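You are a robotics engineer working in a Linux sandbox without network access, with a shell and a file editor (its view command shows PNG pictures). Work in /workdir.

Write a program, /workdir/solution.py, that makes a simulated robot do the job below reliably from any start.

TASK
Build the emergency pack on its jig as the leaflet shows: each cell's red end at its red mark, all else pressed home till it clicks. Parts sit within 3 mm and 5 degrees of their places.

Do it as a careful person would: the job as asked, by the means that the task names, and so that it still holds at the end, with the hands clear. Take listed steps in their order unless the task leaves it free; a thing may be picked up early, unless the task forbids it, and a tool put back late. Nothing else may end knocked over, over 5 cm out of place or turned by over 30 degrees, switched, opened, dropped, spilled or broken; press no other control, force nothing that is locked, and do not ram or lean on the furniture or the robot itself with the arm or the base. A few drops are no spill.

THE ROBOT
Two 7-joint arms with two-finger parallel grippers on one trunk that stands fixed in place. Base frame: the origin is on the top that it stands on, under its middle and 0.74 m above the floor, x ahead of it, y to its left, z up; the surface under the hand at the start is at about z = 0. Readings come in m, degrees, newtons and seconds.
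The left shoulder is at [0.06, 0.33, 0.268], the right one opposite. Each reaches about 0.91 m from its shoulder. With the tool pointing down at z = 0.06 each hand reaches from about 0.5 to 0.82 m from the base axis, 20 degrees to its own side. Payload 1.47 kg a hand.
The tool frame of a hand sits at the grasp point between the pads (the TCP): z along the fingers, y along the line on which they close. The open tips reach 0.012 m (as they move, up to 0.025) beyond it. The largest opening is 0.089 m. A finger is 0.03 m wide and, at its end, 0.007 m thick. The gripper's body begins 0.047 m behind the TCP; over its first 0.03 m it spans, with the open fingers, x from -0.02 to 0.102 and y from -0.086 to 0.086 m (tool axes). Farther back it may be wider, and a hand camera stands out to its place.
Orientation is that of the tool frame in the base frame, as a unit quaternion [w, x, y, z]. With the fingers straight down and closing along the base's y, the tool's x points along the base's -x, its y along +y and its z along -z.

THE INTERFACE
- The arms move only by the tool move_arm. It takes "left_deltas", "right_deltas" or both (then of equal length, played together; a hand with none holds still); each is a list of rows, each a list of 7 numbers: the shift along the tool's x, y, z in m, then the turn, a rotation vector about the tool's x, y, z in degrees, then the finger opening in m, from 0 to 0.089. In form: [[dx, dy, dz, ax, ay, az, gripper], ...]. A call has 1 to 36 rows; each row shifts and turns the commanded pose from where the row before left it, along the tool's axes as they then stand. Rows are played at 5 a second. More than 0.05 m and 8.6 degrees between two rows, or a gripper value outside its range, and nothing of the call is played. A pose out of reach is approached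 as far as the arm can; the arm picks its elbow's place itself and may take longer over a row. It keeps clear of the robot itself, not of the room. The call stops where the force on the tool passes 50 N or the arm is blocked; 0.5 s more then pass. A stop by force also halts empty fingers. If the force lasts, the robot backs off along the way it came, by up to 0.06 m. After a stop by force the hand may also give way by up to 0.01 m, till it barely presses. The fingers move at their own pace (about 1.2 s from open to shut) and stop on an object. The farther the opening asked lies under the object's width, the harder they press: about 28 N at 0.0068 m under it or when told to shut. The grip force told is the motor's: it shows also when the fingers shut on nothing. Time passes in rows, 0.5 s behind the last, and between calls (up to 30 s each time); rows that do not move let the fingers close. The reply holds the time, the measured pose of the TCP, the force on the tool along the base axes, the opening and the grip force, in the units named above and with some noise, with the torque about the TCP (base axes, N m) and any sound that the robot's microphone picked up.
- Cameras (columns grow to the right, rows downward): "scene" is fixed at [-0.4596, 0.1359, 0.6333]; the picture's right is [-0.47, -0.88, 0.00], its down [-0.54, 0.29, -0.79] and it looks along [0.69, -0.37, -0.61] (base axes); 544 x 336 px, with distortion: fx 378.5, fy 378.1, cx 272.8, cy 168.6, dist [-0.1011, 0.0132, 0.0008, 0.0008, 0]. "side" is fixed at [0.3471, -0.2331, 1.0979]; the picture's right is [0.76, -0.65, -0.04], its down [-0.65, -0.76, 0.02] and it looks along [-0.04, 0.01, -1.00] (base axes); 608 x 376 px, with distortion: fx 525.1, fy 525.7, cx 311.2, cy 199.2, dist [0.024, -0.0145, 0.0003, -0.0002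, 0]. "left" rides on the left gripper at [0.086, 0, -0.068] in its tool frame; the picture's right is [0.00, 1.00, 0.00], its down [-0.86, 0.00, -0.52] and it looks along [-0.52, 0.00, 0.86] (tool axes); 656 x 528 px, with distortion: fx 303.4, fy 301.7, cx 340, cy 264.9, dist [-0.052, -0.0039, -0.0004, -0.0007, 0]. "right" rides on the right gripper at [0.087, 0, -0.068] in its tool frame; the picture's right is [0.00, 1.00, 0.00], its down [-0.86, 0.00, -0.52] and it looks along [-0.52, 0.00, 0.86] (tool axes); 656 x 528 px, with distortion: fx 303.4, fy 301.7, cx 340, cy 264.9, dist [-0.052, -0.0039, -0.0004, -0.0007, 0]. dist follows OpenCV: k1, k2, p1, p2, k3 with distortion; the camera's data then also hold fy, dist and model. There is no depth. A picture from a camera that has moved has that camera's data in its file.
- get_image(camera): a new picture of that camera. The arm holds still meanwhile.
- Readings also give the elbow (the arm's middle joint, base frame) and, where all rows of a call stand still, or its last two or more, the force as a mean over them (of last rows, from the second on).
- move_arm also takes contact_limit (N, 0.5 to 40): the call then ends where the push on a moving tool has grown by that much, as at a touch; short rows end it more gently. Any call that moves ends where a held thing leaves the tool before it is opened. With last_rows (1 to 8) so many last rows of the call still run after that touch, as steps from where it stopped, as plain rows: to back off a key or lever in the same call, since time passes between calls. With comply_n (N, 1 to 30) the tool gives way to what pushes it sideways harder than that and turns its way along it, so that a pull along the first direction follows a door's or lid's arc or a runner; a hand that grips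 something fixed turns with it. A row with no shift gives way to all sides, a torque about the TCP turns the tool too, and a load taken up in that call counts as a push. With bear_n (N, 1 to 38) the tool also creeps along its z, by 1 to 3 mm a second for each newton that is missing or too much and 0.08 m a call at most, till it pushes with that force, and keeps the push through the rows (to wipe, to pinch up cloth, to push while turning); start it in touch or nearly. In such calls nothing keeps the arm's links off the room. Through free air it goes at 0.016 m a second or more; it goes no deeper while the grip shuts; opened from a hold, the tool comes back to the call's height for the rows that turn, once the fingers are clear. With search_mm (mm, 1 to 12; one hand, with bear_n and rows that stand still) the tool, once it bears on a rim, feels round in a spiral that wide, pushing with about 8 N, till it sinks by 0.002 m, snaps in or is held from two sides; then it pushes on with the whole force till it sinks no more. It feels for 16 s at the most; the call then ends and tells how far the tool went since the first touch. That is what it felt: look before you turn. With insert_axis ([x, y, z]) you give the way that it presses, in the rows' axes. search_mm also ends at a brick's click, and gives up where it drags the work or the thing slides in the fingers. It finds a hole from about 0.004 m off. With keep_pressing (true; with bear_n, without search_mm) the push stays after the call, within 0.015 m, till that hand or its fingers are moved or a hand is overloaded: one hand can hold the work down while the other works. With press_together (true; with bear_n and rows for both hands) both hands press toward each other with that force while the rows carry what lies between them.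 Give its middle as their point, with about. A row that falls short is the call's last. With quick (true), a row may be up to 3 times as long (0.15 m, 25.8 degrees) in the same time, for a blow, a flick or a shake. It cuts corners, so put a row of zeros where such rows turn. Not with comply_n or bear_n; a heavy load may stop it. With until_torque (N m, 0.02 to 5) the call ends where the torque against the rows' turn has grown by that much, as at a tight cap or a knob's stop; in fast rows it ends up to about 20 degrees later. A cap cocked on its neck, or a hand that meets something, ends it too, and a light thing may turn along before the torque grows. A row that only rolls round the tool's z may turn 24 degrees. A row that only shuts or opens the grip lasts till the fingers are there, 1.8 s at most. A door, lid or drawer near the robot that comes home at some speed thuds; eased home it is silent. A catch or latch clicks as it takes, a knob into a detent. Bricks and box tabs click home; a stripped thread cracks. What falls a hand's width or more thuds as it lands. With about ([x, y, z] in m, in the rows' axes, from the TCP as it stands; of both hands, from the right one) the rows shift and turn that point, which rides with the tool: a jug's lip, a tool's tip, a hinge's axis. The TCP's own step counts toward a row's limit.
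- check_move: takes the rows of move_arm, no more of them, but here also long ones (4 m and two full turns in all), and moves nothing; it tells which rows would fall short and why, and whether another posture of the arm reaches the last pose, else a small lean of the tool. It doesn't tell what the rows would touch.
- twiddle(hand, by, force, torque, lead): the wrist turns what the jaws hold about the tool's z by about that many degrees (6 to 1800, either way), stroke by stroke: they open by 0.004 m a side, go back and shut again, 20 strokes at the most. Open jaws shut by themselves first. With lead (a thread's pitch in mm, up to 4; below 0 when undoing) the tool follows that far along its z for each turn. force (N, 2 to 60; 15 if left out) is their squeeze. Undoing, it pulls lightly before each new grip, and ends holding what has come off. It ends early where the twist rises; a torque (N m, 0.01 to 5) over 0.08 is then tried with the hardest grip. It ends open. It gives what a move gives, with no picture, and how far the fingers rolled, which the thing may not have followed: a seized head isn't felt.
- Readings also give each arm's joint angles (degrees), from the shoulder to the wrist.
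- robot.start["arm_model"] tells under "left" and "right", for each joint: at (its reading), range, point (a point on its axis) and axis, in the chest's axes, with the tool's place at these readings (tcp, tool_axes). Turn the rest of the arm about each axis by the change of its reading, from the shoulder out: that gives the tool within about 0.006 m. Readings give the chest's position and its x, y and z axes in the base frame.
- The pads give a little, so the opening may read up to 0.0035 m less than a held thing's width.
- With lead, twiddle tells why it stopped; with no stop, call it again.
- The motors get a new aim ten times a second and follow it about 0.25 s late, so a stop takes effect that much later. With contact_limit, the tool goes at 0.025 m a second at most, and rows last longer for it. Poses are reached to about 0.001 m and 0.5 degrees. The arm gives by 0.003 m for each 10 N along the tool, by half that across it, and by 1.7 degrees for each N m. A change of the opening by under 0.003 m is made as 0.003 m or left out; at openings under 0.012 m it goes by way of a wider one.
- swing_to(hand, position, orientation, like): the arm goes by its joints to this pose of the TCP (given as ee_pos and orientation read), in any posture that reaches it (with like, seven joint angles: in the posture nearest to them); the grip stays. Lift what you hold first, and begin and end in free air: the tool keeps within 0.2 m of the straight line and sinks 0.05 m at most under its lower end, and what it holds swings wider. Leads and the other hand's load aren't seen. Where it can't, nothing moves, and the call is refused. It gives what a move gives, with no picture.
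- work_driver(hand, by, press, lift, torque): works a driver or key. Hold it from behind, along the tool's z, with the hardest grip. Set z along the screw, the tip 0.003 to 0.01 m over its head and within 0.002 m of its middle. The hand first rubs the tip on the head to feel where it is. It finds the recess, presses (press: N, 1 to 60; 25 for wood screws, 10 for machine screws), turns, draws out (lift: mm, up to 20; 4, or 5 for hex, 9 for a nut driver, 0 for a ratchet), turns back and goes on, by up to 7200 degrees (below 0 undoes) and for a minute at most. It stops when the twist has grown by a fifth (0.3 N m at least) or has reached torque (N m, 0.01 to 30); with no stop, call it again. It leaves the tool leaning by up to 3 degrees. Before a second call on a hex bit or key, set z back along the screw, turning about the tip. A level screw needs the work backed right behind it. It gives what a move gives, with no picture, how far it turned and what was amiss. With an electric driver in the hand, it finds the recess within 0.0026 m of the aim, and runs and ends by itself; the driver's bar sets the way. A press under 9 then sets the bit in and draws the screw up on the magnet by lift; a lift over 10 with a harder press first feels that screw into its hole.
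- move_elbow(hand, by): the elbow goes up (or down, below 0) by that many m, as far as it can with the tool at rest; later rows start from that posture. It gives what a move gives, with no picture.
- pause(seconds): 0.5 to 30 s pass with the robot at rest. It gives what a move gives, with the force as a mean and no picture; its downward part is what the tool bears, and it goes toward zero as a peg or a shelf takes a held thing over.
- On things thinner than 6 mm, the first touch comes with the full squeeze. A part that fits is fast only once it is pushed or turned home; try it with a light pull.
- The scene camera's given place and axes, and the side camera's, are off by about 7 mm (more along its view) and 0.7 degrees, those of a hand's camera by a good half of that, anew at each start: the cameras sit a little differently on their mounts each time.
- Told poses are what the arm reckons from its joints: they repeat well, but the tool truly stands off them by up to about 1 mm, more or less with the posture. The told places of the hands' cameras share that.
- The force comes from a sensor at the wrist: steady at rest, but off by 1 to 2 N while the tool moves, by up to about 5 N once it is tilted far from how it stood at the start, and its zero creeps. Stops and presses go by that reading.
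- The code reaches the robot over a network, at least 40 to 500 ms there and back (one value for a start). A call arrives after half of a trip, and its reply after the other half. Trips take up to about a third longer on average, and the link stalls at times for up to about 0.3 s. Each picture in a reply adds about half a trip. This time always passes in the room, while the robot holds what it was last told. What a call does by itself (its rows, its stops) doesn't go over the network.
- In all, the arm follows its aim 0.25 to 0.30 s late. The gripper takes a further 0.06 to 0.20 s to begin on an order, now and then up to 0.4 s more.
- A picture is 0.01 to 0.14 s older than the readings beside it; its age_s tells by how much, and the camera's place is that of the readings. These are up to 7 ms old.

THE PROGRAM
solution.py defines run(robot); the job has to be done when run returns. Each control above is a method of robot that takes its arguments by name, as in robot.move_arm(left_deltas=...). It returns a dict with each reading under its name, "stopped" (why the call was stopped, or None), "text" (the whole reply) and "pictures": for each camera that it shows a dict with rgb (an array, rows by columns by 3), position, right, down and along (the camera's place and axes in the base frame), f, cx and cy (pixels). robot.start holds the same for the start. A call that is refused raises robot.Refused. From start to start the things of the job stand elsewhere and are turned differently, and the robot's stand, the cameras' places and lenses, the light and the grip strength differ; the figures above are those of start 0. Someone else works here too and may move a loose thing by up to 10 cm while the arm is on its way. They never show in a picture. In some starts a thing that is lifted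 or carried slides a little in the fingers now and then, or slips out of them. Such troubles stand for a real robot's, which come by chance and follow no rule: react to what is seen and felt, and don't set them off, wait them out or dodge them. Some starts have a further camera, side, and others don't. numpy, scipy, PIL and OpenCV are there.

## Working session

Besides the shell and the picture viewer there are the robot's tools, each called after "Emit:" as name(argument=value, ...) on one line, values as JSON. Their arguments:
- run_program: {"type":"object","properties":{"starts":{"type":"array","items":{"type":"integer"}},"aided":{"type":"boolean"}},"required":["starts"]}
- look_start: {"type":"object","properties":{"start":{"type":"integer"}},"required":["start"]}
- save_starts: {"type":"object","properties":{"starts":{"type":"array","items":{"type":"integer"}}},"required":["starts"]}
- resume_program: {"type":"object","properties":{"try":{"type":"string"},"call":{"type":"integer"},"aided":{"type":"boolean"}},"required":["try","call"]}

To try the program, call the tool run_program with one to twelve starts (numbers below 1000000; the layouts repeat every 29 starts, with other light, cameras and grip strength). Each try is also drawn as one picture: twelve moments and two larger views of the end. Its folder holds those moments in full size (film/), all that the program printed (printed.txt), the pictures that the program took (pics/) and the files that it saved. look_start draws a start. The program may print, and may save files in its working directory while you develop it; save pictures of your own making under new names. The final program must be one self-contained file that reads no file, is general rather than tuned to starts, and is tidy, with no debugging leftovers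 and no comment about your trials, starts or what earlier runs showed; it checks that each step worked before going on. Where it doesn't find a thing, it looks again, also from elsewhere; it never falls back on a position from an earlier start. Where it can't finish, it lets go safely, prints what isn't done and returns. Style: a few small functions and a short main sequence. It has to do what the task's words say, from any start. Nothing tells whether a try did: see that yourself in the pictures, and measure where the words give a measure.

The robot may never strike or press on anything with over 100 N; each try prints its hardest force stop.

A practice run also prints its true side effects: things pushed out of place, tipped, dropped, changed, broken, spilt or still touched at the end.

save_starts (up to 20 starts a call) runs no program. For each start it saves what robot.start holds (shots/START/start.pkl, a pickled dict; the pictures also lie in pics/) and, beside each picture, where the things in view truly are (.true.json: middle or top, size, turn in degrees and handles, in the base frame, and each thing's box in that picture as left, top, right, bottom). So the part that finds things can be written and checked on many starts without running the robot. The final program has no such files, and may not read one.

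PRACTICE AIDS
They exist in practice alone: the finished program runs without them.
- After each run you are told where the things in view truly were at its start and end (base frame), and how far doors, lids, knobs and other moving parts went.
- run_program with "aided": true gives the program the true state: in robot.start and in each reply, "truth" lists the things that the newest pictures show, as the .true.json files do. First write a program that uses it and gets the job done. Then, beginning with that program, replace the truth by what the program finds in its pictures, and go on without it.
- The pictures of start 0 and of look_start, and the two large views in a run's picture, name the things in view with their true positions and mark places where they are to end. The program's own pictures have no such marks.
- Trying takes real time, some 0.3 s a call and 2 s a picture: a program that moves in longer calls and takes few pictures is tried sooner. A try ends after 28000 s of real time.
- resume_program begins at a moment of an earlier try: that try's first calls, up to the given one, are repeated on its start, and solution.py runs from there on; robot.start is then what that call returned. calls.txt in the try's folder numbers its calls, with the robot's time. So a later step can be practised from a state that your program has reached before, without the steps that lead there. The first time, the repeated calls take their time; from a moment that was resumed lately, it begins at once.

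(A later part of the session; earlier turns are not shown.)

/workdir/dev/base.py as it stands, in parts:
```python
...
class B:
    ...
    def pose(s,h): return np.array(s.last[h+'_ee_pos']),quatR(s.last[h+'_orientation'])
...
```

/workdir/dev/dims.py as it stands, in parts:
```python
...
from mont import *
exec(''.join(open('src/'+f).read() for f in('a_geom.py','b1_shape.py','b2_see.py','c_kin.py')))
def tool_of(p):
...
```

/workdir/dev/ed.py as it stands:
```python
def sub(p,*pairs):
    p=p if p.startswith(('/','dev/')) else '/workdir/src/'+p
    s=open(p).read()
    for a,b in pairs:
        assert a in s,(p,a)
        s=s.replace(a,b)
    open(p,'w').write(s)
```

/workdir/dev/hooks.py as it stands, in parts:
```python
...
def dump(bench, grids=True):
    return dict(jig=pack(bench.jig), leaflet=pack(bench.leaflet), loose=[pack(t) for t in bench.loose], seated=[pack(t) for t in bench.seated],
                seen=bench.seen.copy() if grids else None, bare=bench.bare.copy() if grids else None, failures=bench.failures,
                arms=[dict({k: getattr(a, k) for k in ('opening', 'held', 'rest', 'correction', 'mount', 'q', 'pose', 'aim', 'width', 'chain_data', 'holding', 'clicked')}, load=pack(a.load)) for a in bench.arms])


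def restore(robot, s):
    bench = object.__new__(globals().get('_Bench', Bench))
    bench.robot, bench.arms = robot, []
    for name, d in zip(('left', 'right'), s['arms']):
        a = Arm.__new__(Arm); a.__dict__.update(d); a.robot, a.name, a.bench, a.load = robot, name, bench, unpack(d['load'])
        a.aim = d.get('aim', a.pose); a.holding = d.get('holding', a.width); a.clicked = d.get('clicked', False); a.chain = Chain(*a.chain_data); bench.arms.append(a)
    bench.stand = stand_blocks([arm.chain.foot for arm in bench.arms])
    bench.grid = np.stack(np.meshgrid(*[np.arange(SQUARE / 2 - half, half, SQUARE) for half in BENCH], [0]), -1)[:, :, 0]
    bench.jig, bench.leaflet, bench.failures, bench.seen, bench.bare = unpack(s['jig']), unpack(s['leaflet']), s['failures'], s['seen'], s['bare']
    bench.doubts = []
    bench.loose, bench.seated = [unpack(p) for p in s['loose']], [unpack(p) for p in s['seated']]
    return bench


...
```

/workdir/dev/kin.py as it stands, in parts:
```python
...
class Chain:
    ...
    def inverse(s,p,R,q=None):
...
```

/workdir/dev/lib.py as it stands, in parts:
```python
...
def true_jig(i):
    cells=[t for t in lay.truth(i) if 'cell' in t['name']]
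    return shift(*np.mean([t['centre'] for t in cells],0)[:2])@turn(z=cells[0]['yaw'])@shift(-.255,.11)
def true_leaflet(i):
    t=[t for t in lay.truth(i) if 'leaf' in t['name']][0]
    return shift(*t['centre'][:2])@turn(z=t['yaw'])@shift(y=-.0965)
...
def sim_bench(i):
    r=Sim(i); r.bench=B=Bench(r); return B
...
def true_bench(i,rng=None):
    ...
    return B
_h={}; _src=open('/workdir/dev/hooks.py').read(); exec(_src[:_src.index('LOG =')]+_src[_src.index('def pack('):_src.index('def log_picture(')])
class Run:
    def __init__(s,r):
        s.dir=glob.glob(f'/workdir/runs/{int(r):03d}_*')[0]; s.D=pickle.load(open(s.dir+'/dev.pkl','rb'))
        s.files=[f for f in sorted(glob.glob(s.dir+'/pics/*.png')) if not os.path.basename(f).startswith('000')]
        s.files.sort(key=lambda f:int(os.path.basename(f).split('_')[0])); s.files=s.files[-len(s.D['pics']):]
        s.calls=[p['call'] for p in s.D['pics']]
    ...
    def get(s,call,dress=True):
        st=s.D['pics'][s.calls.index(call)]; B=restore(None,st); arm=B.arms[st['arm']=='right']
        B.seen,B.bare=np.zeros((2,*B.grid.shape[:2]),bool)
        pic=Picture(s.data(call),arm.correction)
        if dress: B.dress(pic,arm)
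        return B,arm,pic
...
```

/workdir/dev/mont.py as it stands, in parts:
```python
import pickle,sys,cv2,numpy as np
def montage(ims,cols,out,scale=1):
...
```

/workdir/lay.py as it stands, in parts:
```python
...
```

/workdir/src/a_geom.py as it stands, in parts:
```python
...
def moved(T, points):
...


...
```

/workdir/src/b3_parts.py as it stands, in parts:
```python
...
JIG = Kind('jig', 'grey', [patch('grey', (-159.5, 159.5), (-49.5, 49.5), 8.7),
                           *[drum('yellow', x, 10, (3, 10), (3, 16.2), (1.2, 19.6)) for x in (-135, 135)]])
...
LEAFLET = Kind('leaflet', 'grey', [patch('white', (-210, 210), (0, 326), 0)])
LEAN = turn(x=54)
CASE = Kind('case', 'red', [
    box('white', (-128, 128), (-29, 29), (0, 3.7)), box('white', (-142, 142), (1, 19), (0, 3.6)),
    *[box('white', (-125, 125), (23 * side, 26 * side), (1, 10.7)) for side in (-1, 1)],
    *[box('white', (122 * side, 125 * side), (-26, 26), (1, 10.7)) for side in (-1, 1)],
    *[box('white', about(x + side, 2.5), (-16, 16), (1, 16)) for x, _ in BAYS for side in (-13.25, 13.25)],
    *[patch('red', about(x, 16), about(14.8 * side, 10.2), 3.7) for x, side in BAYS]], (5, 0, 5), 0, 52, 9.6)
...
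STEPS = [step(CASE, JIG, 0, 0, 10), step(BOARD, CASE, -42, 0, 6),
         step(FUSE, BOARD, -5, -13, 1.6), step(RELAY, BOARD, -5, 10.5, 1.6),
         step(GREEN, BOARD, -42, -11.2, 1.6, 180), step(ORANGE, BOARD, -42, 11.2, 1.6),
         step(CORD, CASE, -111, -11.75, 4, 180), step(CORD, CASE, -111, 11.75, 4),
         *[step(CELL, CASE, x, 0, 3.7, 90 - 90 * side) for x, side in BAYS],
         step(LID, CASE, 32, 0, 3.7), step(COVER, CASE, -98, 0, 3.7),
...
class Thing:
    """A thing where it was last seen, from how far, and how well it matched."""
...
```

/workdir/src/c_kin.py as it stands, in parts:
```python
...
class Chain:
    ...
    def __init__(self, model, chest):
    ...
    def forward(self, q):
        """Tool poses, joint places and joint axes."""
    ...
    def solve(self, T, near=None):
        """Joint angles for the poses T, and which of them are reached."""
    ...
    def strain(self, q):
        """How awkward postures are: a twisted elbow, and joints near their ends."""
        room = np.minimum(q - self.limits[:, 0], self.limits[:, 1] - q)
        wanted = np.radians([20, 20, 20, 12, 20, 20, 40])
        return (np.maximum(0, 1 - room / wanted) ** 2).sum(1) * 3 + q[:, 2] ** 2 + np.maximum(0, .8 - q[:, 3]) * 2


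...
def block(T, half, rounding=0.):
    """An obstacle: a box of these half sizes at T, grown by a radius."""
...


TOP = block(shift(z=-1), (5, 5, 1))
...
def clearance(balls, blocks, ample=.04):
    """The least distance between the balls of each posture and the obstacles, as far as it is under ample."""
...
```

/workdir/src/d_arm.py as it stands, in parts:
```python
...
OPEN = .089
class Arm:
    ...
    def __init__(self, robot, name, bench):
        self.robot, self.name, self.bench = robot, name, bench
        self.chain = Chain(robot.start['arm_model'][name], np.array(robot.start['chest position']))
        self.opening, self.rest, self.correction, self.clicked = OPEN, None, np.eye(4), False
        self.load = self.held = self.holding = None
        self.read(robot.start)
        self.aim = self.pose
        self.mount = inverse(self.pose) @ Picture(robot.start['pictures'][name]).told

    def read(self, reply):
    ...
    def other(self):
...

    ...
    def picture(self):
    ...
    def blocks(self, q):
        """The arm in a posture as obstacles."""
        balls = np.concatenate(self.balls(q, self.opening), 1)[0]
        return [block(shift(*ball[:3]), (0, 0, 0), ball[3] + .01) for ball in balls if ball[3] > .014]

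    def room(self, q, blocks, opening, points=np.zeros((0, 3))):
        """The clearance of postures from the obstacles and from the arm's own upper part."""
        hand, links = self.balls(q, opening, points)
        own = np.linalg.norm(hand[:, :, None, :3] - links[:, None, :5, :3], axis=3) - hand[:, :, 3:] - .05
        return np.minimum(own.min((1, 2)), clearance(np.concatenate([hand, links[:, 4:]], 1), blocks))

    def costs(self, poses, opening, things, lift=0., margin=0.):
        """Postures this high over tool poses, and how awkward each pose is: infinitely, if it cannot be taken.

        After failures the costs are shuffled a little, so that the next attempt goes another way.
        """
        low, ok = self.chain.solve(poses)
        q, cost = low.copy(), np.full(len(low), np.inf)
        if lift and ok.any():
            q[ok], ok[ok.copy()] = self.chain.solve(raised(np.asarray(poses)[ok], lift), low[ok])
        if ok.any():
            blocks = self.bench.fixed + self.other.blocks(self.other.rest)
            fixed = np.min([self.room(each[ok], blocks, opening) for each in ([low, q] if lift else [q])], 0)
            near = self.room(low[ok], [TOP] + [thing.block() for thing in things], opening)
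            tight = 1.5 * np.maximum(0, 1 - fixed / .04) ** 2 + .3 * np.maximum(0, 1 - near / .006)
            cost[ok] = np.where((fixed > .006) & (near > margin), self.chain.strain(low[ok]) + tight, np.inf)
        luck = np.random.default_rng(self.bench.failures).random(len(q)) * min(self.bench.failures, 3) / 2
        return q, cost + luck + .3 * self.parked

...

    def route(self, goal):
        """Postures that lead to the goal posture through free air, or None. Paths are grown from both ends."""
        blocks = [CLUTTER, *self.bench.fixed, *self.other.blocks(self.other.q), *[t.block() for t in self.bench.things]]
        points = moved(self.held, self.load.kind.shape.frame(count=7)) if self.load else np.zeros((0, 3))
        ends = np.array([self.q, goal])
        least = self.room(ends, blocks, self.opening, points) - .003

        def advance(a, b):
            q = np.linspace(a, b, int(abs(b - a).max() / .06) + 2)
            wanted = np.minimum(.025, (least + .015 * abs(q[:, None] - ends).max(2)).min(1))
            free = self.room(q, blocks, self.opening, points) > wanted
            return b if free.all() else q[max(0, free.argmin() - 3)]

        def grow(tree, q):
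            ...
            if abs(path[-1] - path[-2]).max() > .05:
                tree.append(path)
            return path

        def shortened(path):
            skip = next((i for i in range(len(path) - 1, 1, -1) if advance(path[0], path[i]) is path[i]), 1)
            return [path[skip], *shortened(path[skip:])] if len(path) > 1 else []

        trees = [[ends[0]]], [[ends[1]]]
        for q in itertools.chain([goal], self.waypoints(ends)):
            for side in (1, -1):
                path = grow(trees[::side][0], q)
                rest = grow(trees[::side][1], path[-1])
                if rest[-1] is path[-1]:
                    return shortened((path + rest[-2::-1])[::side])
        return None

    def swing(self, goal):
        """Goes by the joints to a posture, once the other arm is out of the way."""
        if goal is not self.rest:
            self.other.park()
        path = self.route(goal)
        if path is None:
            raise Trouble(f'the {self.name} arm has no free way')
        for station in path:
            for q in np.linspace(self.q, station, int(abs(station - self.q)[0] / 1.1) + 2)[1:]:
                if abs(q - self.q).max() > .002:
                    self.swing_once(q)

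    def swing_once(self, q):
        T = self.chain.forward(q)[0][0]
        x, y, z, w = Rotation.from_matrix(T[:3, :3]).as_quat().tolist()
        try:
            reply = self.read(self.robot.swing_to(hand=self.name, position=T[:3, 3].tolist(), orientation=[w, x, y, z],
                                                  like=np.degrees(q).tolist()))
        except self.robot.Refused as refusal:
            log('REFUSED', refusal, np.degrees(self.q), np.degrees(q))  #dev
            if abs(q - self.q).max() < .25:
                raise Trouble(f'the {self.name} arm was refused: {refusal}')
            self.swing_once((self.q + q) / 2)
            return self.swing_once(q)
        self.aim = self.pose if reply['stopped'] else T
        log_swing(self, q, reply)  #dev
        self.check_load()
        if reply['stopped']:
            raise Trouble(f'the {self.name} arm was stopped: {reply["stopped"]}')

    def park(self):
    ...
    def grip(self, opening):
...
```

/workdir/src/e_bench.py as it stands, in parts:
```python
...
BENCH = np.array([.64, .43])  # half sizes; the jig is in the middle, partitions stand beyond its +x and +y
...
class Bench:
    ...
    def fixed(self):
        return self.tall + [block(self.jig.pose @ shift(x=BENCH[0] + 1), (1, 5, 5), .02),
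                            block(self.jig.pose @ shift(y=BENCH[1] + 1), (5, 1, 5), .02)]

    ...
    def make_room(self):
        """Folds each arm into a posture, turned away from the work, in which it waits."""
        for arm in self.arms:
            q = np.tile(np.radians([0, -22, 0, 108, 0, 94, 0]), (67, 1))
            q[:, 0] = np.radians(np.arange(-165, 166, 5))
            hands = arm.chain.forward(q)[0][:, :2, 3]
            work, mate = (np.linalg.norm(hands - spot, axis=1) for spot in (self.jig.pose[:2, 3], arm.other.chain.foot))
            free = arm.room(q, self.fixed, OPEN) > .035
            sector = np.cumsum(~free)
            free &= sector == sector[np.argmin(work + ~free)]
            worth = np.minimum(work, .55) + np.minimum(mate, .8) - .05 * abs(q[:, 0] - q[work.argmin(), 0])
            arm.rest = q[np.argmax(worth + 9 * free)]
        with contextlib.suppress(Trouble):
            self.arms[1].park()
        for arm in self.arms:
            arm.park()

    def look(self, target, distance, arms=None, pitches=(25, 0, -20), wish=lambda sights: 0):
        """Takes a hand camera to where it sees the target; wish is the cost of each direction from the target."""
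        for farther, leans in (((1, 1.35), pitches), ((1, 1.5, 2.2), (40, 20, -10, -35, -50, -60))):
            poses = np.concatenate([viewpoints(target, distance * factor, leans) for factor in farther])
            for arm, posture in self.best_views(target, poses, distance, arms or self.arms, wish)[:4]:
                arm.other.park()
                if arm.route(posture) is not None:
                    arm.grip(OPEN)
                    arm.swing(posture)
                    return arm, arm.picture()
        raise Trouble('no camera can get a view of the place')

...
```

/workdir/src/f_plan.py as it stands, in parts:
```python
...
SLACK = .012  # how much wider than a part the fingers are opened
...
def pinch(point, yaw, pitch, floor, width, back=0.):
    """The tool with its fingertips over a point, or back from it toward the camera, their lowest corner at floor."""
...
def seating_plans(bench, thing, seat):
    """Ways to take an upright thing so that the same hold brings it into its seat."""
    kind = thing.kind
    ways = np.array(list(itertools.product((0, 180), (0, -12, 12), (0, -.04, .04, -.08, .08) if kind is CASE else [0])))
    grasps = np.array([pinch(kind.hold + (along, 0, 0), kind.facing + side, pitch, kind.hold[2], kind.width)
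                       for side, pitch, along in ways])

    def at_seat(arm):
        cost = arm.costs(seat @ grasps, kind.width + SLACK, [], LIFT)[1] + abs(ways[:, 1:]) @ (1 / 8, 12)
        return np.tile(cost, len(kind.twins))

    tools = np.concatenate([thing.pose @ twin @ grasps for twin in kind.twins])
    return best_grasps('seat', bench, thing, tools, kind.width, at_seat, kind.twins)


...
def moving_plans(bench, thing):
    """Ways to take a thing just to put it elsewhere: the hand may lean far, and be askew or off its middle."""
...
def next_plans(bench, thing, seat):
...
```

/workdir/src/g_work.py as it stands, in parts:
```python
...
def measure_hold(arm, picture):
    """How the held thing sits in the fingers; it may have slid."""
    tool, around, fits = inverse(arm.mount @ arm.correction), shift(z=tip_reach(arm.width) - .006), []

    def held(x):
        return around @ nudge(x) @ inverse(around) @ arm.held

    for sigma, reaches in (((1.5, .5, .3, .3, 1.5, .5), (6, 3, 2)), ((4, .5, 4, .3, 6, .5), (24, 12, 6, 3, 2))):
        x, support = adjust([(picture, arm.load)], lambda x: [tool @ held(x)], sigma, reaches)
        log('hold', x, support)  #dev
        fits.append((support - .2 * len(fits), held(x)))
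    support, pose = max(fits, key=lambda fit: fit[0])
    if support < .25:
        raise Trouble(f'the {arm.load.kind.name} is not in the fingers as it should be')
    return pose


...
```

```bash
cd /workdir; ./r <<'E'
from ed import sub
sub('c_kin.py',('''"""How awkward postures are: a twisted elbow, and joints near their ends."""''','''"""How awkward postures are: joints near their ends, a twisted or straight elbow, a reach behind the pole."""'''),
('''        return (np.maximum(0, 1 - room / wanted) ** 2).sum(1) * 3 + q[:, 2] ** 2 + np.maximum(0, .8 - q[:, 3]) * 2''',
'''        return (3 * (np.maximum(0, 1 - room / wanted) ** 2).sum(1) + q[:, 2] ** 2 + 2 * np.maximum(0, .8 - q[:, 3])
                + 4 * np.maximum(0, q[:, 0] - 1.7))'''))
sub('d_arm.py',
("        self.load = self.held = self.holding = None\n","        self.load = self.held = self.holding = None\n        self.trail, self.refused = [], []\n"),
("ball[3] + .01) for ball","ball[3] + .022) for ball"),
("""        luck = np""","""        for posture in self.refused:
            cost += 5 * (abs(q - posture)[:, :6].max(1) < .2)
        luck = np"""),
('''    def route(self, goal):
        """Postures that lead to the goal posture through free air, or None. Paths are grown from both ends."""''',
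'''    def route(self, goal):
        """Postures that lead to the goal posture through free air, if need be back the way the arm came; or None."""
        return self.search(goal, []) or self.trail and self.search(goal, self.trail[:-13:-1]) or None

    def search(self, goal, back):
        """Grows paths from the goal and from here, given the postures of a way back, until two of them meet."""'''),
("trees = [[ends[0]]], [[ends[1]]]","trees = [[ends[0], *back[:count]] for count in range(len(back) + 1)], [[ends[1]]]"),
("""        for station in path:
""","""        for station in path:
            self.trail.append(self.q)
"""),
("""            if abs(q - self.q).max() < .25:
                raise""","""            if abs(q - self.q).max() < .25:
                self.refused.append(q)
                raise"""))
sub('e_bench.py',("""                arm.other.park()
                if arm.route(posture) is not None:
                    arm.grip(OPEN)
                    arm.swing(posture)
                    return arm, arm.picture()
""","""                with contextlib.suppress(Trouble):
                    arm.grip(OPEN)
                    arm.swing(posture)
                    return arm, arm.picture()
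"""))
sub('g_work.py',("((1.5, .5, .3, .3, 1.5, .5), (6, 3, 2))","((1.5, .5, 0, 0, 0, .5), (6, 3, 2))"))
sub('dev/hooks.py',("'holding', 'clicked')}, load","'holding', 'clicked')}, trail=a.trail[-12:], refused=list(a.refused), load"),
("a.aim = d.get('aim', a.pose);","a.aim = d.get('aim', a.pose); a.trail = list(d.get('trail', [])); a.refused = list(d.get('refused', []));"))
sub('dev/lib.py',("s.dir=glob.glob(f'/workdir/runs/{int(r):03d}_*')[0]","s.dir=glob.glob(f'/workdir/runs/{int(r):03d}_start{st}')[0]"),("def __init__(s,r):","def __init__(s,r,st='*'):"))
E
(OMP_NUM_THREADS=1 timeout 560 python3 dev/plantest.py 1 0 1 2 3 4 5 6 7 8 9 10 11 12 13 14 > /tmp/p1.txt 2>&1 &  OMP_NUM_THREADS=1 timeout 560 python3 dev/plantest.py 1 15 16 17 18 19 20 21 22 23 24 25 26 27 28 > /tmp/p2.txt 2>&1; wait); cat /tmp/p1.txt /tmp/p2.txt
```

```text
0 case:[plan][plan][plan][plan][plan]FAIL fuse:Mr(-20)TrSr0 gree:Mr(-20)TrSr0 oran:Mr(-0)TrSr0 cord:Ml(-0)TlSl0 swings 122 cpu 17
1 fuse:Ml(-0)TlSl0 swings 110 cpu 10
2 fuse:Mr(-20)TrSr0 cord:Mr(-30)TrSr0 swings 114 cpu 12
Traceback (most recent call last):
  File "/workdir/dev/plantest.py", line 42, in <module>
    for i in sys.argv[2:]: test(int(i),int(sys.argv[1]))
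                           ~~~~^^^^^^^^^^^^^^^^^^^^^^^^^
  File "/workdir/dev/plantest.py", line 5, in test
    B=true_bench(i,np.random.default_rng(seed) if seed else None); out=[]; t0=time.process_time()
  File "/workdir/dev/lib.py", line 43, in true_bench
    B=sim_bench(i); B.jig=Thing(JIG,true_jig(i)); B.leaflet=Thing(LEAFLET,true_leaflet(i)@LEAN); B.make_room()
                                                                                                 ~~~~~~~~~~~^^
  File "/workdir/src/e_bench.py", line 137, in make_room
    arm.park()
    ~~~~~~~~^^
  File "/workdir/src/d_arm.py", line 177, in park
    self.swing(self.rest)
    ~~~~~~~~~~^^^^^^^^^^^
  File "/workdir/src/d_arm.py", line 149, in swing
    raise Trouble(f'the {self.name} arm has no free way')
lib.Trouble: the right arm has no free way
15  swings 112 cpu 10
16 cord:Mr(-0)TrSr0 lens:Ml(-30)Sl0 swings 111 cpu 12
17 gree:Mr(-0)TrSr0 cove:Mr(-30)Sr1 swings 121 cpu 12
18 oran:Mr(-0)TrSr0 cord:Mr(-10)TrSr0 cove:Mr(-30)Sr0 swings 125 cpu 13
19 fuse:Mr(20)TrSr0 gree:Ml(-40)TlSl0 cord:Ml(-0)TlSl0 cove:Ml(-20)Sl0 swings 130 cpu 14
20 cord:Ml(-0)TlSl0 swings 98 cpu 12
Traceback (most recent call last):
  File "/workdir/dev/plantest.py", line 42, in <module>
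    for i in sys.argv[2:]: test(int(i),int(sys.argv[1]))
                           ~~~~^^^^^^^^^^^^^^^^^^^^^^^^^
  File "/workdir/dev/plantest.py", line 5, in test
    B=true_bench(i,np.random.default_rng(seed) if seed else None); out=[]; t0=time.process_time()
  File "/workdir/dev/lib.py", line 43, in true_bench
    B=sim_bench(i); B.jig=Thing(JIG,true_jig(i)); B.leaflet=Thing(LEAFLET,true_leaflet(i)@LEAN); B.make_room()
                                                                                                 ~~~~~~~~~~~^^
  File "/workdir/src/e_bench.py", line 137, in make_room
    arm.park()
    ~~~~~~~~^^
  File "/workdir/src/d_arm.py", line 177, in park
    self.swing(self.rest)
    ~~~~~~~~~~^^^^^^^^^^^
  File "/workdir/src/d_arm.py", line 149, in swing
    raise Trouble(f'the {self.name} arm has no free way')
lib.Trouble: the left arm has no free way
```

```bash
cd /workdir; ./r <<'E'
from lib import *
np.set_printoptions(suppress=True,linewidth=200,precision=3)
for i in range(29):
    B=sim_bench(i); B.jig=Thing(JIG,true_jig(i)); B.leaflet=Thing(LEAFLET,true_leaflet(i)@LEAN)
    q0=[a.q for a in B.arms]
    r0=[a.room(a.q,B.fixed,OPEN)[0] for a in B.arms]
    try: B.make_room(); s='ok'
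    except Trouble as e: s=str(e)
    out=[]
    for a in B.arms:
        q = np.tile(np.radians([0, -22, 0, 108, 0, 94, 0]), (34, 1)); q[:, 0] = np.radians(np.arange(-165, 166, 10))
        out.append(''.join('.' if r>.035 else '+' if r>0 else '#' for r in a.room(q,B.fixed,OPEN)))
    print(i,s,[round(np.degrees(a.rest[0])) for a in B.arms],np.array(r0),*out,[(BENCH-moved(inverse(B.jig.pose),np.r_[a.chain.foot,0])[:2]).round(2) for a in B.arms])
E
cat dev/why.py dev/why2.py
```

```text
0 ok [30, -85] [0.04 0.04] ....+##############+......+###+... ..........................+###+... [array([1.18, 0.22]), array([0.74, 0.71])]
1 ok [-45, -25] [ 0.04  -0.012] ..........................+###+... ..+###########............+###+... [array([0.96, 0.67]), array([0.3, 0.7])]
2 ok [-30, -35] [0.04  0.026] ..........................+###+... ...+########+.............+###+... [array([1.02, 0.71]), array([0.36, 0.72])]
3 the right arm has no free way [-80, 165] [0.04 0.04] ..........................+###+... ################+++++++++++###+... [array([0.83, 0.69]), array([0.17, 0.74])]
4 ok [-55, -15] [0.04 0.04] ..........................+###+... ..+############...........+###+... [array([0.93, 0.68]), array([0.28, 0.76])]
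5 ok [-60, -10] [0.04 0.04] ..........................+###+... ###############+..........+###+... [array([0.87, 0.71]), array([0.21, 0.68])]
6 ok [-50, -20] [0.04 0.04] ..........................+###+... ..############+...........+###+... [array([0.94, 0.69]), array([0.28, 0.73])]
7 ok [-25, -45] [0.04 0.04] ..........................+###+... ..+#########..............+###+... [array([1.01, 0.78]), array([0.35, 0.7 ])]
8 ok [-25, -40] [0.04 0.04] ..........................+###+... ...#########+.............+###+... [array([1.03, 0.7 ]), array([0.37, 0.67])]
9 the left arm has no free way [165, -35] [0.018 0.04 ] ###############################++. ..........................+###+... [array([1.08, 0.14]), array([1.03, 0.8 ])]
10 the right arm has no free way [-75, 165] [0.04 0.04] ..........................+###+... ################++############++.. [array([0.81, 0.72]), array([0.15, 0.73])]
11 ok [15, -65] [0.04 0.04] ......+###########........+###+... ..........................+###+... [array([1.16, 0.3 ]), array([0.73, 0.79])]
12 ok [-70, -5] [0.04 0.04] ..........................+###+... ################.++++++++++###+... [array([0.84, 0.66]), array([0.18, 0.63])]
13 ok [-40, -30] [0.04  0.031] ..........................+###+... ..+##########+............+###+... [array([0.98, 0.64]), array([0.32, 0.66])]
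14 ok [-70, 0] [0.04 0.04] ..........................+###+... ################+++++++++++###+... [array([0.84, 0.73]), array([0.18, 0.74])]
15 ok [-65, -5] [ 0.04  -0.007] ..........................+###+... ###############+.++++++++++###+... [array([0.84, 0.75]), array([0.18, 0.7 ])]
16 ok [-35, -30] [0.04 0.04] ..........................+###+... ...+#########+............+###+... [array([1. , 0.7]), array([0.35, 0.74])]
17 ok [-15, -55] [0.04 0.04] ..........................+###+... .....+####+...............+###+... [array([1.11, 0.73]), array([0.45, 0.74])]
18 ok [-10, -60] [0.04 0.04] ..........................+###+... .....+###++...............+###+... [array([1.13, 0.74]), array([0.47, 0.73])]
19 ok [-40, -30] [0.04 0.04] ..........................+###+... ...+#########+............+###+... [array([1. , 0.7]), array([0.34, 0.77])]
20 ok [25, -80] [0.04 0.04] ......+###########+.......+###+... ..........................+###+... [array([1.21, 0.28]), array([0.74, 0.74])]
21 the left arm has no free way [165, -25] [-0.012  0.04 ] ################+#############++.. ..........................+###+... [array([1.04, 0.15]), array([1.06, 0.81])]
22 ok [-40, -25] [0.04 0.04] ..........................+###+... ...+#########+............+###+... [array([1.  , 0.67]), array([0.34, 0.75])]
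23 ok [-35, -35] [0.04  0.022] ..........................+###+... ....#########.............+###+... [array([1.03, 0.7 ]), array([0.37, 0.74])]
24 ok [25, -75] [0.04 0.04] .....##############.......+###+... ..........................+###+... [array([1.21, 0.24]), array([0.79, 0.76])]
25 ok [-60, -10] [0.04 0.04] ..........................+###+... ###############+..+++++++++###+... [array([0.85, 0.74]), array([0.19, 0.69])]
26 ok [-55, -15] [0.04 0.04] ..........................+###+... .+#############...........+###+... [array([0.91, 0.7 ]), array([0.25, 0.74])]
27 ok [-50, -20] [0.04 0.04] ..........................+###+... .+############+...........+###+... [array([0.92, 0.74]), array([0.26, 0.74])]
28 the left arm has no free way [165, -35] [-0.016  0.04 ] #################+############+++. ..........................+###+... [array([1.06, 0.14]), array([1. , 0.8])]
import sys
from lib import *
def why(i,kind,n=0):
    B=true_bench(i)
    st=[s for s in STEPS if s.kind is kind][0]
    for s in STEPS[:STEPS.index(st)] if False else STEPS[:[id(x) for x in STEPS].index(id(st))]:
        t=next((t for t in B.loose if t.kind is s.kind),None)
        if t: B.loose.remove(t)
        B.seated.append(Thing(s.kind,B.parent(s).pose@s.seat))
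    seat=B.parent(st).pose@st.seat
    for thing in [t for t in B.loose if t.kind is kind]:
        print(i,kind.name,thing.middle.round(3),'yaw',round(heading(thing.pose[:,0])),'feet',[round(float(np.linalg.norm(thing.middle[:2]-a.chain.foot)),3) for a in B.arms],'jig-frame',moved(inverse(B.jig.pose),thing.middle).round(3))
        near=sorted(B.things,key=lambda t:np.linalg.norm(t.middle-thing.middle))[1:3]
        print('   near',[(t.kind.name,round(float(np.linalg.norm(t.middle-thing.middle)),3)) for t in near])
        print('   direct',[(p.arm.name,round(p.cost,1)) for p in next_plans(B,thing,seat)],'moving',[(p.arm.name,round(p.cost,1)) for p in moving_plans(B,thing)])
    return B
if __name__=='__main__':
  for i,k in ((0,CASE),(0,COVER),(2,FUSE),(5,FUSE),(6,RELAY),(8,CELL),(8,COVER),(9,LID),(10,GREEN),(11,BOARD),(12,ORANGE),(12,CORD),(12,LENS),(14,CORD),(18,COVER)):
    why(i,k)
import sys
from lib import *
def setup(i,kind):
    B=true_bench(i)
    for s in STEPS[:[s.kind for s in STEPS].index(kind)]:
        t=next((t for t in B.loose if t.kind is s.kind),None)
        if t: B.loose.remove(t)
        B.seated.append(Thing(s.kind,B.parent(s).pose@s.seat))
    return B
def broad(i,kind,idx=0):
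    B=setup(i,kind); thing=[t for t in B.loose if t.kind is kind][idx]
    print('==',i,kind.name,thing.middle.round(3))
    level = thing.pose[:3, np.argmin(abs(thing.pose[2, :2]) + (0, -.5))]
    G=[]
    for yaw in heading(level) - 90 + np.arange(0, 360, 90 if kind.small else 180):
        width = span(thing, yaw) if kind.small else kind.width
        for dx in ([0] if kind.shape.size[0]<.07 else [-.04,0,.04]):
          point = (*thing.middle[:2], 1.5 * MM) if kind.small else moved(thing.pose, kind.hold+(dx,0,0))
          for pitch in range(-70,71,10):
            G.append((round(yaw),pitch,dx,width,pinch(point, yaw, pitch, point[2], width, -np.clip(.3 * pitch, -8, 8) * MM)))
    others=[TOP]+[t.block() for t in B.things if t is not thing]
    for arm in B.arms:
        q,ok=arm.chain.solve([g[-1] for g in G]); rows=[]
        for g,qq,o in zip(G,q,ok):
            if o:
                w=g[3]+SLACK
                h,l=arm.balls(qq,w); bb=np.concatenate([h,l[:,2:]],1)
                own=arm.room(qq,[],w)[0]; st=[clearance(bb,[b])[0] for b in B.fixed]; oth=clearance(bb,arm.other.blocks(arm.other.rest))[0]; near=clearance(bb,others)[0]
                rows.append((min(own,min(st),oth,near+.008),g[:3],own,min(st),int(np.argmin(st)),oth,near,arm.chain.strain(qq[None])[0]))
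        rows.sort(key=lambda r:-r[0]-.0001*-abs(r[1][1])*.1)
        print(arm.name,len(rows))
        for r in rows[:4]: print('    ',r[1],'own %.3f fixed %.3f(%d) other %.3f near %.4f strain %.1f'%r[2:])
if __name__=='__main__':
  for a in ((0,CASE),(2,FUSE),(5,FUSE),(6,RELAY),(8,CELL,2),(8,COVER),(9,LID),(10,GREEN),(11,BOARD),(12,ORANGE),(12,CORD,1),(12,LENS),(14,CORD,1),(18,COVER)):
    broad(*a)
```

```bash
cd /workdir; ./r <<'E'
from ed import sub
sub('d_arm.py',('''        """The clearance of postures from the obstacles and from the arm's own upper part."""''','''        """The clearance of postures from obstacles and from the arm's own upper part; links need less than the hand."""'''),
("return np.minimum(own.min((1, 2)), clearance(np.concatenate([hand, links[:, 4:]], 1), blocks))",
"return np.min([own.min((1, 2)), clearance(hand, blocks), 2.5 * clearance(links[:, 4:], blocks, .016)], 0)"))
sub('e_bench.py',("(1, 5, 5), .02)","(1, 5, 5), .01)"),("(5, 1, 5), .02)","(5, 1, 5), .01)"))
E
./r <<'E'
from lib import *
np.set_printoptions(suppress=True,linewidth=200,precision=3)
for i in (3,9,10,12,14,15,21,25,28):
    B=sim_bench(i); B.jig=Thing(JIG,true_jig(i)); B.leaflet=Thing(LEAFLET,true_leaflet(i)@LEAN)
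    q0=[a.q for a in B.arms]
    r0=[a.room(a.q,B.fixed,OPEN)[0] for a in B.arms]
    try: B.make_room(); s='ok'
    except Trouble as e: s=str(e)
    out=[]
    for a in B.arms:
        q = np.tile(np.radians([0, -22, 0, 108, 0, 94, 0]), (34, 1)); q[:, 0] = np.radians(np.arange(-165, 166, 10))
        out.append(''.join('.' if r>.035 else '+' if r>0 else '#' for r in a.room(q,B.fixed,OPEN)))
    print(i,s,[round(np.degrees(a.rest[0])) for a in B.arms],np.array(r0),*out)
B=true_bench(0); thing=[t for t in B.loose if t.kind is CASE][0]; seat=B.jig.pose@STEPS[0].seat
print([(p.arm.name,p.cost) for p in next_plans(B,thing,seat)],[(p.arm.name,p.cost) for p in moving_plans(B,thing)])
for arm in B.arms:
  for side in (0,180):
    for along in (-.1,-.08,-.04,0,.04,.08,.1):
      row=[]
      for pitch in (-30,-12,0,12,30):
        T=thing.pose@pinch(CASE.hold+(along,0,0),side,pitch,CASE.hold[2],CASE.width)
        q,ok=arm.chain.solve([T]); w=CASE.width+SLACK
        row.append('%d:%3.0f %3.0f %3.0f %3.0f s%.1f'%(ok[0],*[1e3*arm.room(q,b,w)[0] for b in ([],B.fixed,arm.other.blocks(arm.other.rest),[TOP]+[t.block() for t in B.things if t is not thing])],arm.chain.strain(q)[0]))
      print(arm.name,side,along,' | '.join(row))
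E
```

```text
3 ok [-80, 0] [0.04 0.04] ..........................+###+... +###############+.........+###+...
9 the left arm has no free way [165, -35] [0.04 0.04] #################+############+... ..........................+###+...
10 ok [-75, 0] [0.04 0.04] ..........................+###+... ################+.++###++#####+...
12 ok [-70, -5] [0.04 0.04] ..........................+###+... ###############+..........+###+...
14 ok [-70, -5] [0.04 0.04] ..........................+###+... ################..........+###+...
15 ok [-65, -10] [0.04  0.007] ..........................+###+... ###############+..........+###+...
21 the left arm has no free way [165, -25] [-0.005  0.04 ] ################+++###########+... ..........................+###+...
25 ok [-60, -10] [0.04 0.04] ..........................+###+... ###############+..........+###+...
28 the left arm has no free way [165, -35] [-0.014  0.04 ] #################++###########+... ..........................+###+...
[] [('right', np.float64(1.9460944384778271))]
left 0 -0.1 1: 40 -30 -78   7 s0.3 | 1: 40 -20 -51   7 s0.2 | 1: 40  -8 -19   7 s0.1 | 1: 40   6  20   7 s0.0 | 1: 40  20  40   7 s0.0
left 0 -0.08 1: 40 -31 -81   7 s0.4 | 1: 40 -29 -59   7 s0.2 | 1: 40 -21 -31   7 s0.1 | 1: 40 -10   9   7 s0.0 | 1: 40   7  40   7 s0.0
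left 0 -0.04 1: 40 -11 -59   7 s0.5 | 1: 40 -25 -64   7 s0.2 | 1: 40 -31 -52   7 s0.1 | 1: 40 -31 -19   7 s0.0 | 1: 40 -21  40   7 s0.0
left 0 0 0: 40  13 -15   6 s1.2 | 1: 40   2 -76   7 s0.3 | 1: 40 -12 -60   7 s0.2 | 1: 40 -22 -43   7 s0.0 | 1: 40 -31  15   7 s0.0
left 0 0.04 0: 40  32  23   4 s1.5 | 1: 40  29 -61   7 s0.4 | 1: 40  21 -72   7 s0.2 | 1: 40   6 -60   7 s0.0 | 1: 40 -12 -16   7 s0.0
left 0 0.08 0: 40  40  40  -2 s1.6 | 0: 40  40 -30   7 s1.2 | 1: 40  32 -71   7 s0.2 | 1: 40  24 -58   7 s0.1 | 1: 40   4 -41   7 s0.0
left 0 0.1 0: 40  40  40  -3 s1.6 | 0: 40  40  -7   6 s1.5 | 1: 40  39 -59   7 s0.3 | 1: 40  32 -70   7 s0.1 | 1: 40   4 -52   7 s0.0
left 180 -0.1 1: 40  20  40   7 s0.0 | 1: 40   6  20   7 s0.0 | 1: 40  -8 -19   7 s0.0 | 1: 40 -20 -51   7 s0.0 | 1: 40 -30 -94   7 s0.0
left 180 -0.08 1: 40   7  40   7 s0.0 | 1: 40 -10   9   7 s0.0 | 1: 40 -21 -31   7 s0.0 | 1: 40 -29 -59   7 s0.0 | 1: 40 -31 -98   7 s0.0
left 180 -0.04 1: 40 -21  35   7 s0.0 | 1: 40 -31 -19   7 s0.0 | 1: 40 -31 -52   7 s0.0 | 1: 40 -25 -75   7 s0.0 | 1: 40 -11 -73   7 s0.1
left 180 0 1: 40 -31  11   7 s0.0 | 1: 40 -22 -43   7 s0.0 | 1: 40 -12 -60   7 s0.0 | 1: 40   2 -91   7 s0.0 | 0: 40  13 -15   6 s0.8
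left 180 0.04 1: 40 -12 -16   7 s0.0 | 1: 40   1 -60   7 s0.0 | 1: 40  21 -80   7 s0.0 | 1: 40  36 -76   7 s0.0 | 0: 40  32  23   4 s1.0
left 180 0.08 1: 40  -5 -41   7 s0.0 | 1: 40  23 -58   7 s0.0 | 1: 40  40 -84   7 s0.0 | 0: 40  40 -30   7 s0.7 | 0: 40  40  38  -2 s1.0
left 180 0.1 1: 40   3 -52   7 s0.0 | 1: 40  35 -70   7 s0.0 | 1: 40  40 -72   7 s0.0 | 0: 40  40 -11   6 s0.9 | 0: 40  40  40  -3 s1.0
right 0 -0.1 0:-23 -50 -23 -23 s4.2 | 0:-24 -34 -24 -24 s3.9 | 0: -3 -32  -3  -3 s3.9 | 0: 40  17  40  40 s1.8 | 1: 40  20  40   7 s1.6
right 0 -0.08 0: 22 -24  22  22 s1.8 | 0:-25 -44 -25 -25 s3.9 | 0: -1 -47  -1  -1 s3.9 | 0: 36 -29  36  36 s4.0 | 0: 40  28  40  16 s1.7
right 0 -0.04 0: 40  32  40  37 s2.1 | 0:-18 -44 -18 -18 s4.0 | 0:  3 -60   3   3 s3.9 | 0: 30 -48  30  30 s4.0 | 0: 40  40  40  40 s1.7
right 0 0 0: 40  23  40   9 s2.4 | 0:-12 -18 -12 -12 s4.0 | 0:-13 -36 -13 -13 s3.9 | 0: 21 -37  21  21 s3.9 | 0: 40  32  40  40 s4.3
right 0 0.04 1: 40  40  40   7 s1.3 | 0: 40  39  40  40 s1.9 | 0:-19 -19 -19 -19 s3.9 | 0:  1 -18   1   1 s3.9 | 0: 40 -23  40 -39 s8.3
right 0 0.08 1: 40  40  40   7 s1.7 | 0: 40  40  40  14 s2.1 | 0: 40  40  40  40 s1.8 | 0:  3 -10   3   3 s4.0 | 0: 16 -93  16 -33 s17.2
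right 0 0.1 1: 40  40  40   7 s2.0 | 1: 40  40  40   7 s1.6 | 0: 40  40  40  40 s1.9 | 0: 10  -9  10  10 s4.0 | 0: 19 -89  19 -60 s17.8
right 180 -0.1 1: 40  20  40   7 s2.4 | 0: 40  16  40  40 s1.9 | 0: -3 -32  -3  -3 s3.9 | 0:-24 -34 -24 -24 s3.9 | 0:-23 -50 -23 -23 s4.2
right 180 -0.08 0: 40  34  40  18 s2.3 | 0: 36 -29  36  36 s4.0 | 0: -1 -47  -1  -1 s3.9 | 0:-25 -44 -25 -25 s3.9 | 0: 24 -24  24  24 s1.8
right 180 -0.04 0: 40  40  40  40 s2.0 | 0: 30 -48  30  30 s4.0 | 0:  3 -60   3   3 s3.9 | 0:-18 -44 -18 -18 s4.0 | 0: 40   1  40  33 s1.7
right 180 0 0: 40  20  40  40 s4.3 | 0: 25 -37  25  25 s3.9 | 0:  2 -36   2   2 s3.9 | 0: -8 -18  -8  -8 s4.0 | 0: 40  15  40   7 s1.7
right 180 0.04 0: 40  17  40 -40 s5.7 | 0: 26 -18  26  26 s3.9 | 0: 13 -11  13  13 s3.9 | 0: 40  24  40  40 s1.7 | 1: 40  40  40   7 s0.1
right 180 0.08 0: 16 -86  16 -32 s15.2 | 0: 40  -2  40  40 s4.0 | 0: 40  40  40  40 s1.7 | 0: 40  34  40  14 s1.7 | 1: 40  40  40   4 s0.0
right 180 0.1 0: 20 -76  20 -65 s15.2 | 0: 40   6  40  40 s4.0 | 0: 40  40  40  40 s1.7 | 1: 40  40  40   7 s1.1 | 1: 40  40  40   4 s0.0
```

```bash
cd /workdir; ./r <<'E'
from ed import sub
s=open('src/e_bench.py').read()
a=s.index("            q = np.tile(np.radians([0, -22"); b=s.index("        with contextlib.suppress(Trouble):\n            self.arms[1].park()")
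s=s[:a]+'''            q = np.radians([(yaw, shoulder, 0, elbow, 0, 180 - shoulder - elbow, 0) for yaw in range(-90, 86, 5)
                            for shoulder, elbow in ((-22, 108), (-22, 90), (-8, 75))])
            hands = arm.chain.forward(q)[0][:, :2, 3]
            work, mate = (np.linalg.norm(hands - spot, axis=1) for spot in (self.jig.pose[:2, 3], arm.other.chain.foot))
            worth = np.minimum(work, .55) + np.minimum(mate, .8) - .05 * abs(q[:, 0] - q[work.argmin(), 0]) + .1 * q[:, 3]
            arm.rest = q[np.argmax(worth + 50 * arm.room(q, self.fixed, OPEN))]
'''+s[b:]
open('src/e_bench.py','w').write(s)
E
./r <<'E'
from lib import *
np.set_printoptions(suppress=True,linewidth=200,precision=3)
for i in range(29):
    B=sim_bench(i); B.jig=Thing(JIG,true_jig(i)); B.leaflet=Thing(LEAFLET,true_leaflet(i)@LEAN)
    try: B.make_room(); s='ok'
    except Trouble as e: s=str(e)
    print(i,s,[(np.degrees(a.rest[[0,1,3]]).round().tolist(),round(1e3*a.room(a.rest,B.fixed,OPEN)[0])) for a in B.arms],B.robot.n,end='; ')
B=true_bench(0); thing=[t for t in B.loose if t.kind is CASE][0]; seat=B.jig.pose@STEPS[0].seat
print()
for arm in B.arms:
  for side in (0,180):
    for along in (-.08,-.04,0,.04,.08):
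      row=[]
      for pitch in (-12,0,12):
        T=seat@pinch(CASE.hold+(along,0,0),side,pitch,CASE.hold[2],CASE.width)
        q,ok=arm.chain.solve([T]); w=CASE.width+SLACK
        row.append('%d:%3.0f %3.0f %3.0f %3.0f s%.1f'%(ok[0],*[1e3*arm.room(q,b,w)[0] for b in ([],B.fixed,arm.other.blocks(arm.other.rest),[TOP]+[t.block() for t in B.things if t is not thing])],arm.chain.strain(q)[0]))
      print(arm.name,side,along,T[:2,3],' | '.join(row))
E
```

```text
0 ok [([30.0, -22.0, 108.0], 40), ([-85.0, -22.0, 108.0], 40)] 2; 1 ok [([-45.0, -22.0, 108.0], 40), ([-25.0, -22.0, 108.0], 40)] 6; 2 ok [([-30.0, -22.0, 108.0], 40), ([-40.0, -22.0, 108.0], 40)] 3; 3 ok [([-80.0, -22.0, 108.0], 40), ([0.0, -22.0, 108.0], 40)] 2; 4 ok [([-55.0, -22.0, 108.0], 40), ([-15.0, -22.0, 108.0], 40)] 4; 5 ok [([-60.0, -22.0, 108.0], 40), ([-10.0, -22.0, 108.0], 40)] 3; 6 ok [([-50.0, -22.0, 108.0], 40), ([-20.0, -22.0, 108.0], 40)] 4; 7 ok [([-25.0, -22.0, 108.0], 40), ([-45.0, -22.0, 108.0], 40)] 4; 8 ok [([-25.0, -22.0, 108.0], 40), ([-45.0, -22.0, 108.0], 40)] 2; 9 ok [([25.0, -8.0, 75.0], 40), ([-35.0, -22.0, 108.0], 40)] 3; 10 ok [([-75.0, -22.0, 108.0], 40), ([0.0, -22.0, 108.0], 40)] 2; 11 ok [([10.0, -22.0, 90.0], 40), ([-65.0, -22.0, 108.0], 40)] 2; 12 ok [([-70.0, -22.0, 108.0], 40), ([-5.0, -22.0, 108.0], 40)] 2; 13 ok [([-40.0, -22.0, 108.0], 40), ([-30.0, -22.0, 108.0], 40)] 4; 14 ok [([-70.0, -22.0, 108.0], 40), ([-5.0, -22.0, 108.0], 40)] 2; 15 ok [([-65.0, -22.0, 108.0], 40), ([-10.0, -22.0, 108.0], 40)] 6; 16 ok [([-35.0, -22.0, 108.0], 40), ([-35.0, -22.0, 108.0], 40)] 4; 17 ok [([-15.0, -22.0, 108.0], 40), ([-55.0, -22.0, 108.0], 40)] 3; 18 ok [([-10.0, -22.0, 108.0], 40), ([-65.0, -22.0, 108.0], 40)] 2; 19 ok [([-40.0, -22.0, 108.0], 40), ([-30.0, -22.0, 108.0], 40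)] 4; 20 ok [([20.0, -22.0, 90.0], 40), ([-80.0, -22.0, 108.0], 40)] 2; 21 ok [([5.0, -8.0, 75.0], 40), ([-25.0, -22.0, 108.0], 40)] 2; 22 ok [([-40.0, -22.0, 108.0], 40), ([-30.0, -22.0, 108.0], 40)] 4; 23 ok [([-35.0, -22.0, 108.0], 40), ([-35.0, -22.0, 108.0], 40)] 4; 24 ok [([20.0, -22.0, 90.0], 40), ([-75.0, -22.0, 108.0], 40)] 2; 25 ok [([-60.0, -22.0, 108.0], 40), ([-10.0, -22.0, 108.0], 40)] 3; 26 ok [([-55.0, -22.0, 108.0], 40), ([-15.0, -22.0, 108.0], 40)] 3; 27 ok [([-50.0, -22.0, 108.0], 40), ([-20.0, -22.0, 108.0], 40)] 4; 28 ok [([15.0, -8.0, 75.0], 40), ([-35.0, -22.0, 108.0], 40)] 2; 
left 0 -0.08 [ 0.265 -0.132] 1: 40  40  40  -2 s0.6 | 1: 40  40  40  -2 s0.3 | 1: 40  40  40  -2 s0.1
left 0 -0.04 [ 0.295 -0.158] 1: 40  40  40  -2 s0.6 | 1: 40  40  40  -2 s0.4 | 1: 40  40  40  -2 s0.1
left 0 0 [ 0.326 -0.185] 1: 40  40  40  -2 s0.6 | 1: 40  40  40  -2 s0.4 | 1: 40  40  40  -2 s0.2
left 0 0.04 [ 0.356 -0.211] 1: 40  40  40  -2 s0.7 | 1: 40  40  40  -2 s0.5 | 1: 40  40  40  -2 s0.2
left 0 0.08 [ 0.386 -0.237] 1: 40  40  40  -2 s1.0 | 1: 40  40  40  -2 s0.6 | 1: 40  40  40  -2 s0.3
left 180 -0.08 [ 0.272 -0.138] 1: 40  40  40  -2 s0.0 | 1: 40  40  40  -2 s0.0 | 1: 40  40  40  -2 s0.0
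left 180 -0.04 [ 0.302 -0.164] 1: 40  40  40  -2 s0.0 | 1: 40  40  40  -2 s0.0 | 1: 40  40  40  -2 s0.0
left 180 0 [ 0.333 -0.191] 1: 40  40  40  -2 s0.0 | 1: 40  40  40  -2 s0.0 | 1: 40  40  40  -2 s0.0
left 180 0.04 [ 0.363 -0.217] 1: 40  40  40  -2 s0.0 | 1: 40  40  40  -2 s0.0 | 1: 40  40  40  -2 s0.0
left 180 0.08 [ 0.393 -0.243] 1: 40  40  40  -2 s0.0 | 1: 40  40  40  -2 s0.0 | 1: 40  40  40  -2 s0.1
right 0 -0.08 [ 0.265 -0.132] 1: 40  40  40  -2 s0.0 | 1: 40  40  40  -2 s0.0 | 1: 40  40  40  -2 s0.0
right 0 -0.04 [ 0.295 -0.158] 1: 40  40  40  -2 s0.0 | 1: 40  40  40  -2 s0.0 | 1: 40  40  40  -2 s0.0
right 0 0 [ 0.326 -0.185] 1: 40  40  40  -2 s0.0 | 1: 40  40  40  -2 s0.0 | 1: 40  40  40  -2 s0.0
right 0 0.04 [ 0.356 -0.211] 1: 40  40  40  -2 s0.0 | 1: 40  40  40  -2 s0.0 | 1: 40  40  40  -2 s0.0
right 0 0.08 [ 0.386 -0.237] 1: 40  40  40  -2 s0.1 | 1: 40  40  40  -2 s0.0 | 1: 40  40  40  -2 s0.0
right 180 -0.08 [ 0.272 -0.138] 1: 40  40  40  -2 s0.0 | 1: 40  40  40  -2 s0.0 | 1: 40  40  40  -2 s0.0
right 180 -0.04 [ 0.302 -0.164] 1: 40  40  40  -2 s0.0 | 1: 40  40  40  -2 s0.0 | 1: 40  40  40  -2 s0.0
right 180 0 [ 0.333 -0.191] 1: 40  40  40  -2 s0.0 | 1: 40  40  40  -2 s0.0 | 1: 40  40  40  -2 s0.0
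right 180 0.04 [ 0.363 -0.217] 1: 40  40  40  -2 s0.0 | 1: 40  40  40  -2 s0.0 | 1: 40  40  40  -2 s0.0
right 180 0.08 [ 0.393 -0.243] 1: 40  40  40  -2 s0.0 | 1: 40  40  40  -2 s0.0 | 1: 40  40  40  -2 s0.0
```

```bash
cd /workdir; ./r <<'E'
from ed import sub
sub('f_plan.py',("""    ways = np.array(list(itertools.product((0, 180), (0, -12, 12), (0, -.04, .04, -.08, .08) if kind is CASE else [0])))
""","""    pitches, offsets = ((0, -12, 12, -28, 28), (0, -.04, .04, -.08, .08)) if kind is CASE else ((0, -12, 12), [0])
    ways = np.array(list(itertools.product((0, 180), pitches, offsets)))
"""))
E
(OMP_NUM_THREADS=1 timeout 560 python3 dev/plantest.py 1 0 1 2 3 4 5 6 7 8 9 10 11 12 13 14 > /tmp/p1.txt 2>&1 &  OMP_NUM_THREADS=1 timeout 560 python3 dev/plantest.py 1 15 16 17 18 19 20 21 22 23 24 25 26 27 28 > /tmp/p2.txt 2>&1; wait); cat /tmp/p1.txt /tmp/p2.txt
```

```text
0 case:Sr4 fuse:Mr(-20)TrSr0 gree:Mr(-20)TrSr0 oran:Mr(-0)TrSr0 cord:Ml(-0)TlSl0 swings 124 cpu 15
1 fuse:Ml(-0)TlSl0 swings 109 cpu 8
2 fuse:Mr(-20)TrSr0 cord:Mr(-30)TrSr0 swings 114 cpu 9
3 rela:Ml(-0)Sl0 cord:Ml(-30)TlSl0 cord:Ml(-0)TlSl0 swings 124 cpu 11
4 fuse:Ml(-30)TlSl0 rela:Ml(-40)Sl0 swings 126 cpu 10
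5 rela:Ml(-20)Sl0 cord:Ml(-0)TlSl0 swings 109 cpu 8
6 rela:Ml(-40)Sl0 oran:Ml(-10)TlSl0 swings 106 cpu 8
7 gree:Mr(-0)TrSr0 butt:Sr3 swings 127 cpu 9
8 cord:Mr(-10)TrSr0 cove:Ml(-0)Sl0 swings 131 cpu 12
9 lid:Mr(50)Sr0 cove:Mr(40)Sr0 swings 110 cpu 8
10 fuse:Ml(-20)TlSl0 gree:Mr(-0)TrSr0 cord:Mr(-0)TrSr0 swings 128 cpu 13
11 oran:Ml(-0)TlSl0 cord:Ml(-0)TlSl0 cord:Ml(-30)TlSl0 swings 136 cpu 16
12 gree:Ml(-10)TlSl1 oran:Ml(-40)TlSl0 cord:Ml(-30)TlSr1 cord:Mr(-20)TrSr0 cove:Sl3 swings 136 cpu 14
13 gree:Mr(-30)TrSr0 cord:Mr(-20)TrSr1 cove:Ml(-20)Sl0 swings 139 cpu 16
14 rela:Ml(-20)Sl0 oran:Ml(-10)TlSl0 cord:Ml(-40)TlSl0 swings 118 cpu 10
15  swings 113 cpu 8
16 cord:Mr(-0)TrSr0 lens:Ml(-30)Sl0 swings 111 cpu 9
17 gree:Mr(-0)TrSr0 cove:Mr(-30)Sr1 swings 121 cpu 9
18 oran:Mr(-0)TrSr0 cord:Mr(-10)TrSr0 cove:Mr(-30)Sr0 swings 125 cpu 10
19 fuse:Mr(10)TrSr1 gree:Ml(-40)TlSl0 cord:Ml(-0)TlSl0 cove:Ml(-20)Sl0 swings 130 cpu 12
20 cord:Ml(-0)TlSl0 swings 99 cpu 10
21 fuse:Mr(-0)TrSr0 cove:Mr(20)Sr0 swings 114 cpu 8
22 rela:Sl3 gree:Mr(-20)TrSr0 swings 136 cpu 10
23 gree:Mr(-0)TrSr0 cord:Mr(-10)TrSr0 cord:Mr(-10)TrSr0 swings 108 cpu 9
24 gree:Ml(-0)TlSl0 oran:Ml(-20)TlSl0 swings 120 cpu 15
25  swings 100 cpu 6
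26 fuse:Mr(20)TrSr1 cord:Ml(-0)TlSl0 swings 123 cpu 10
27 fuse:Ml(-20)TlSl0 gree:Ml(-40)TlSl0 cord:Ml(-30)TlSl0 swings 120 cpu 9
28 fuse:Mr(10)TrSr0 gree:Mr(-10)TrSr0 cord:Ml(-0)TrSr0 cove:Ml(30)Sl0 swings 129 cpu 11
```

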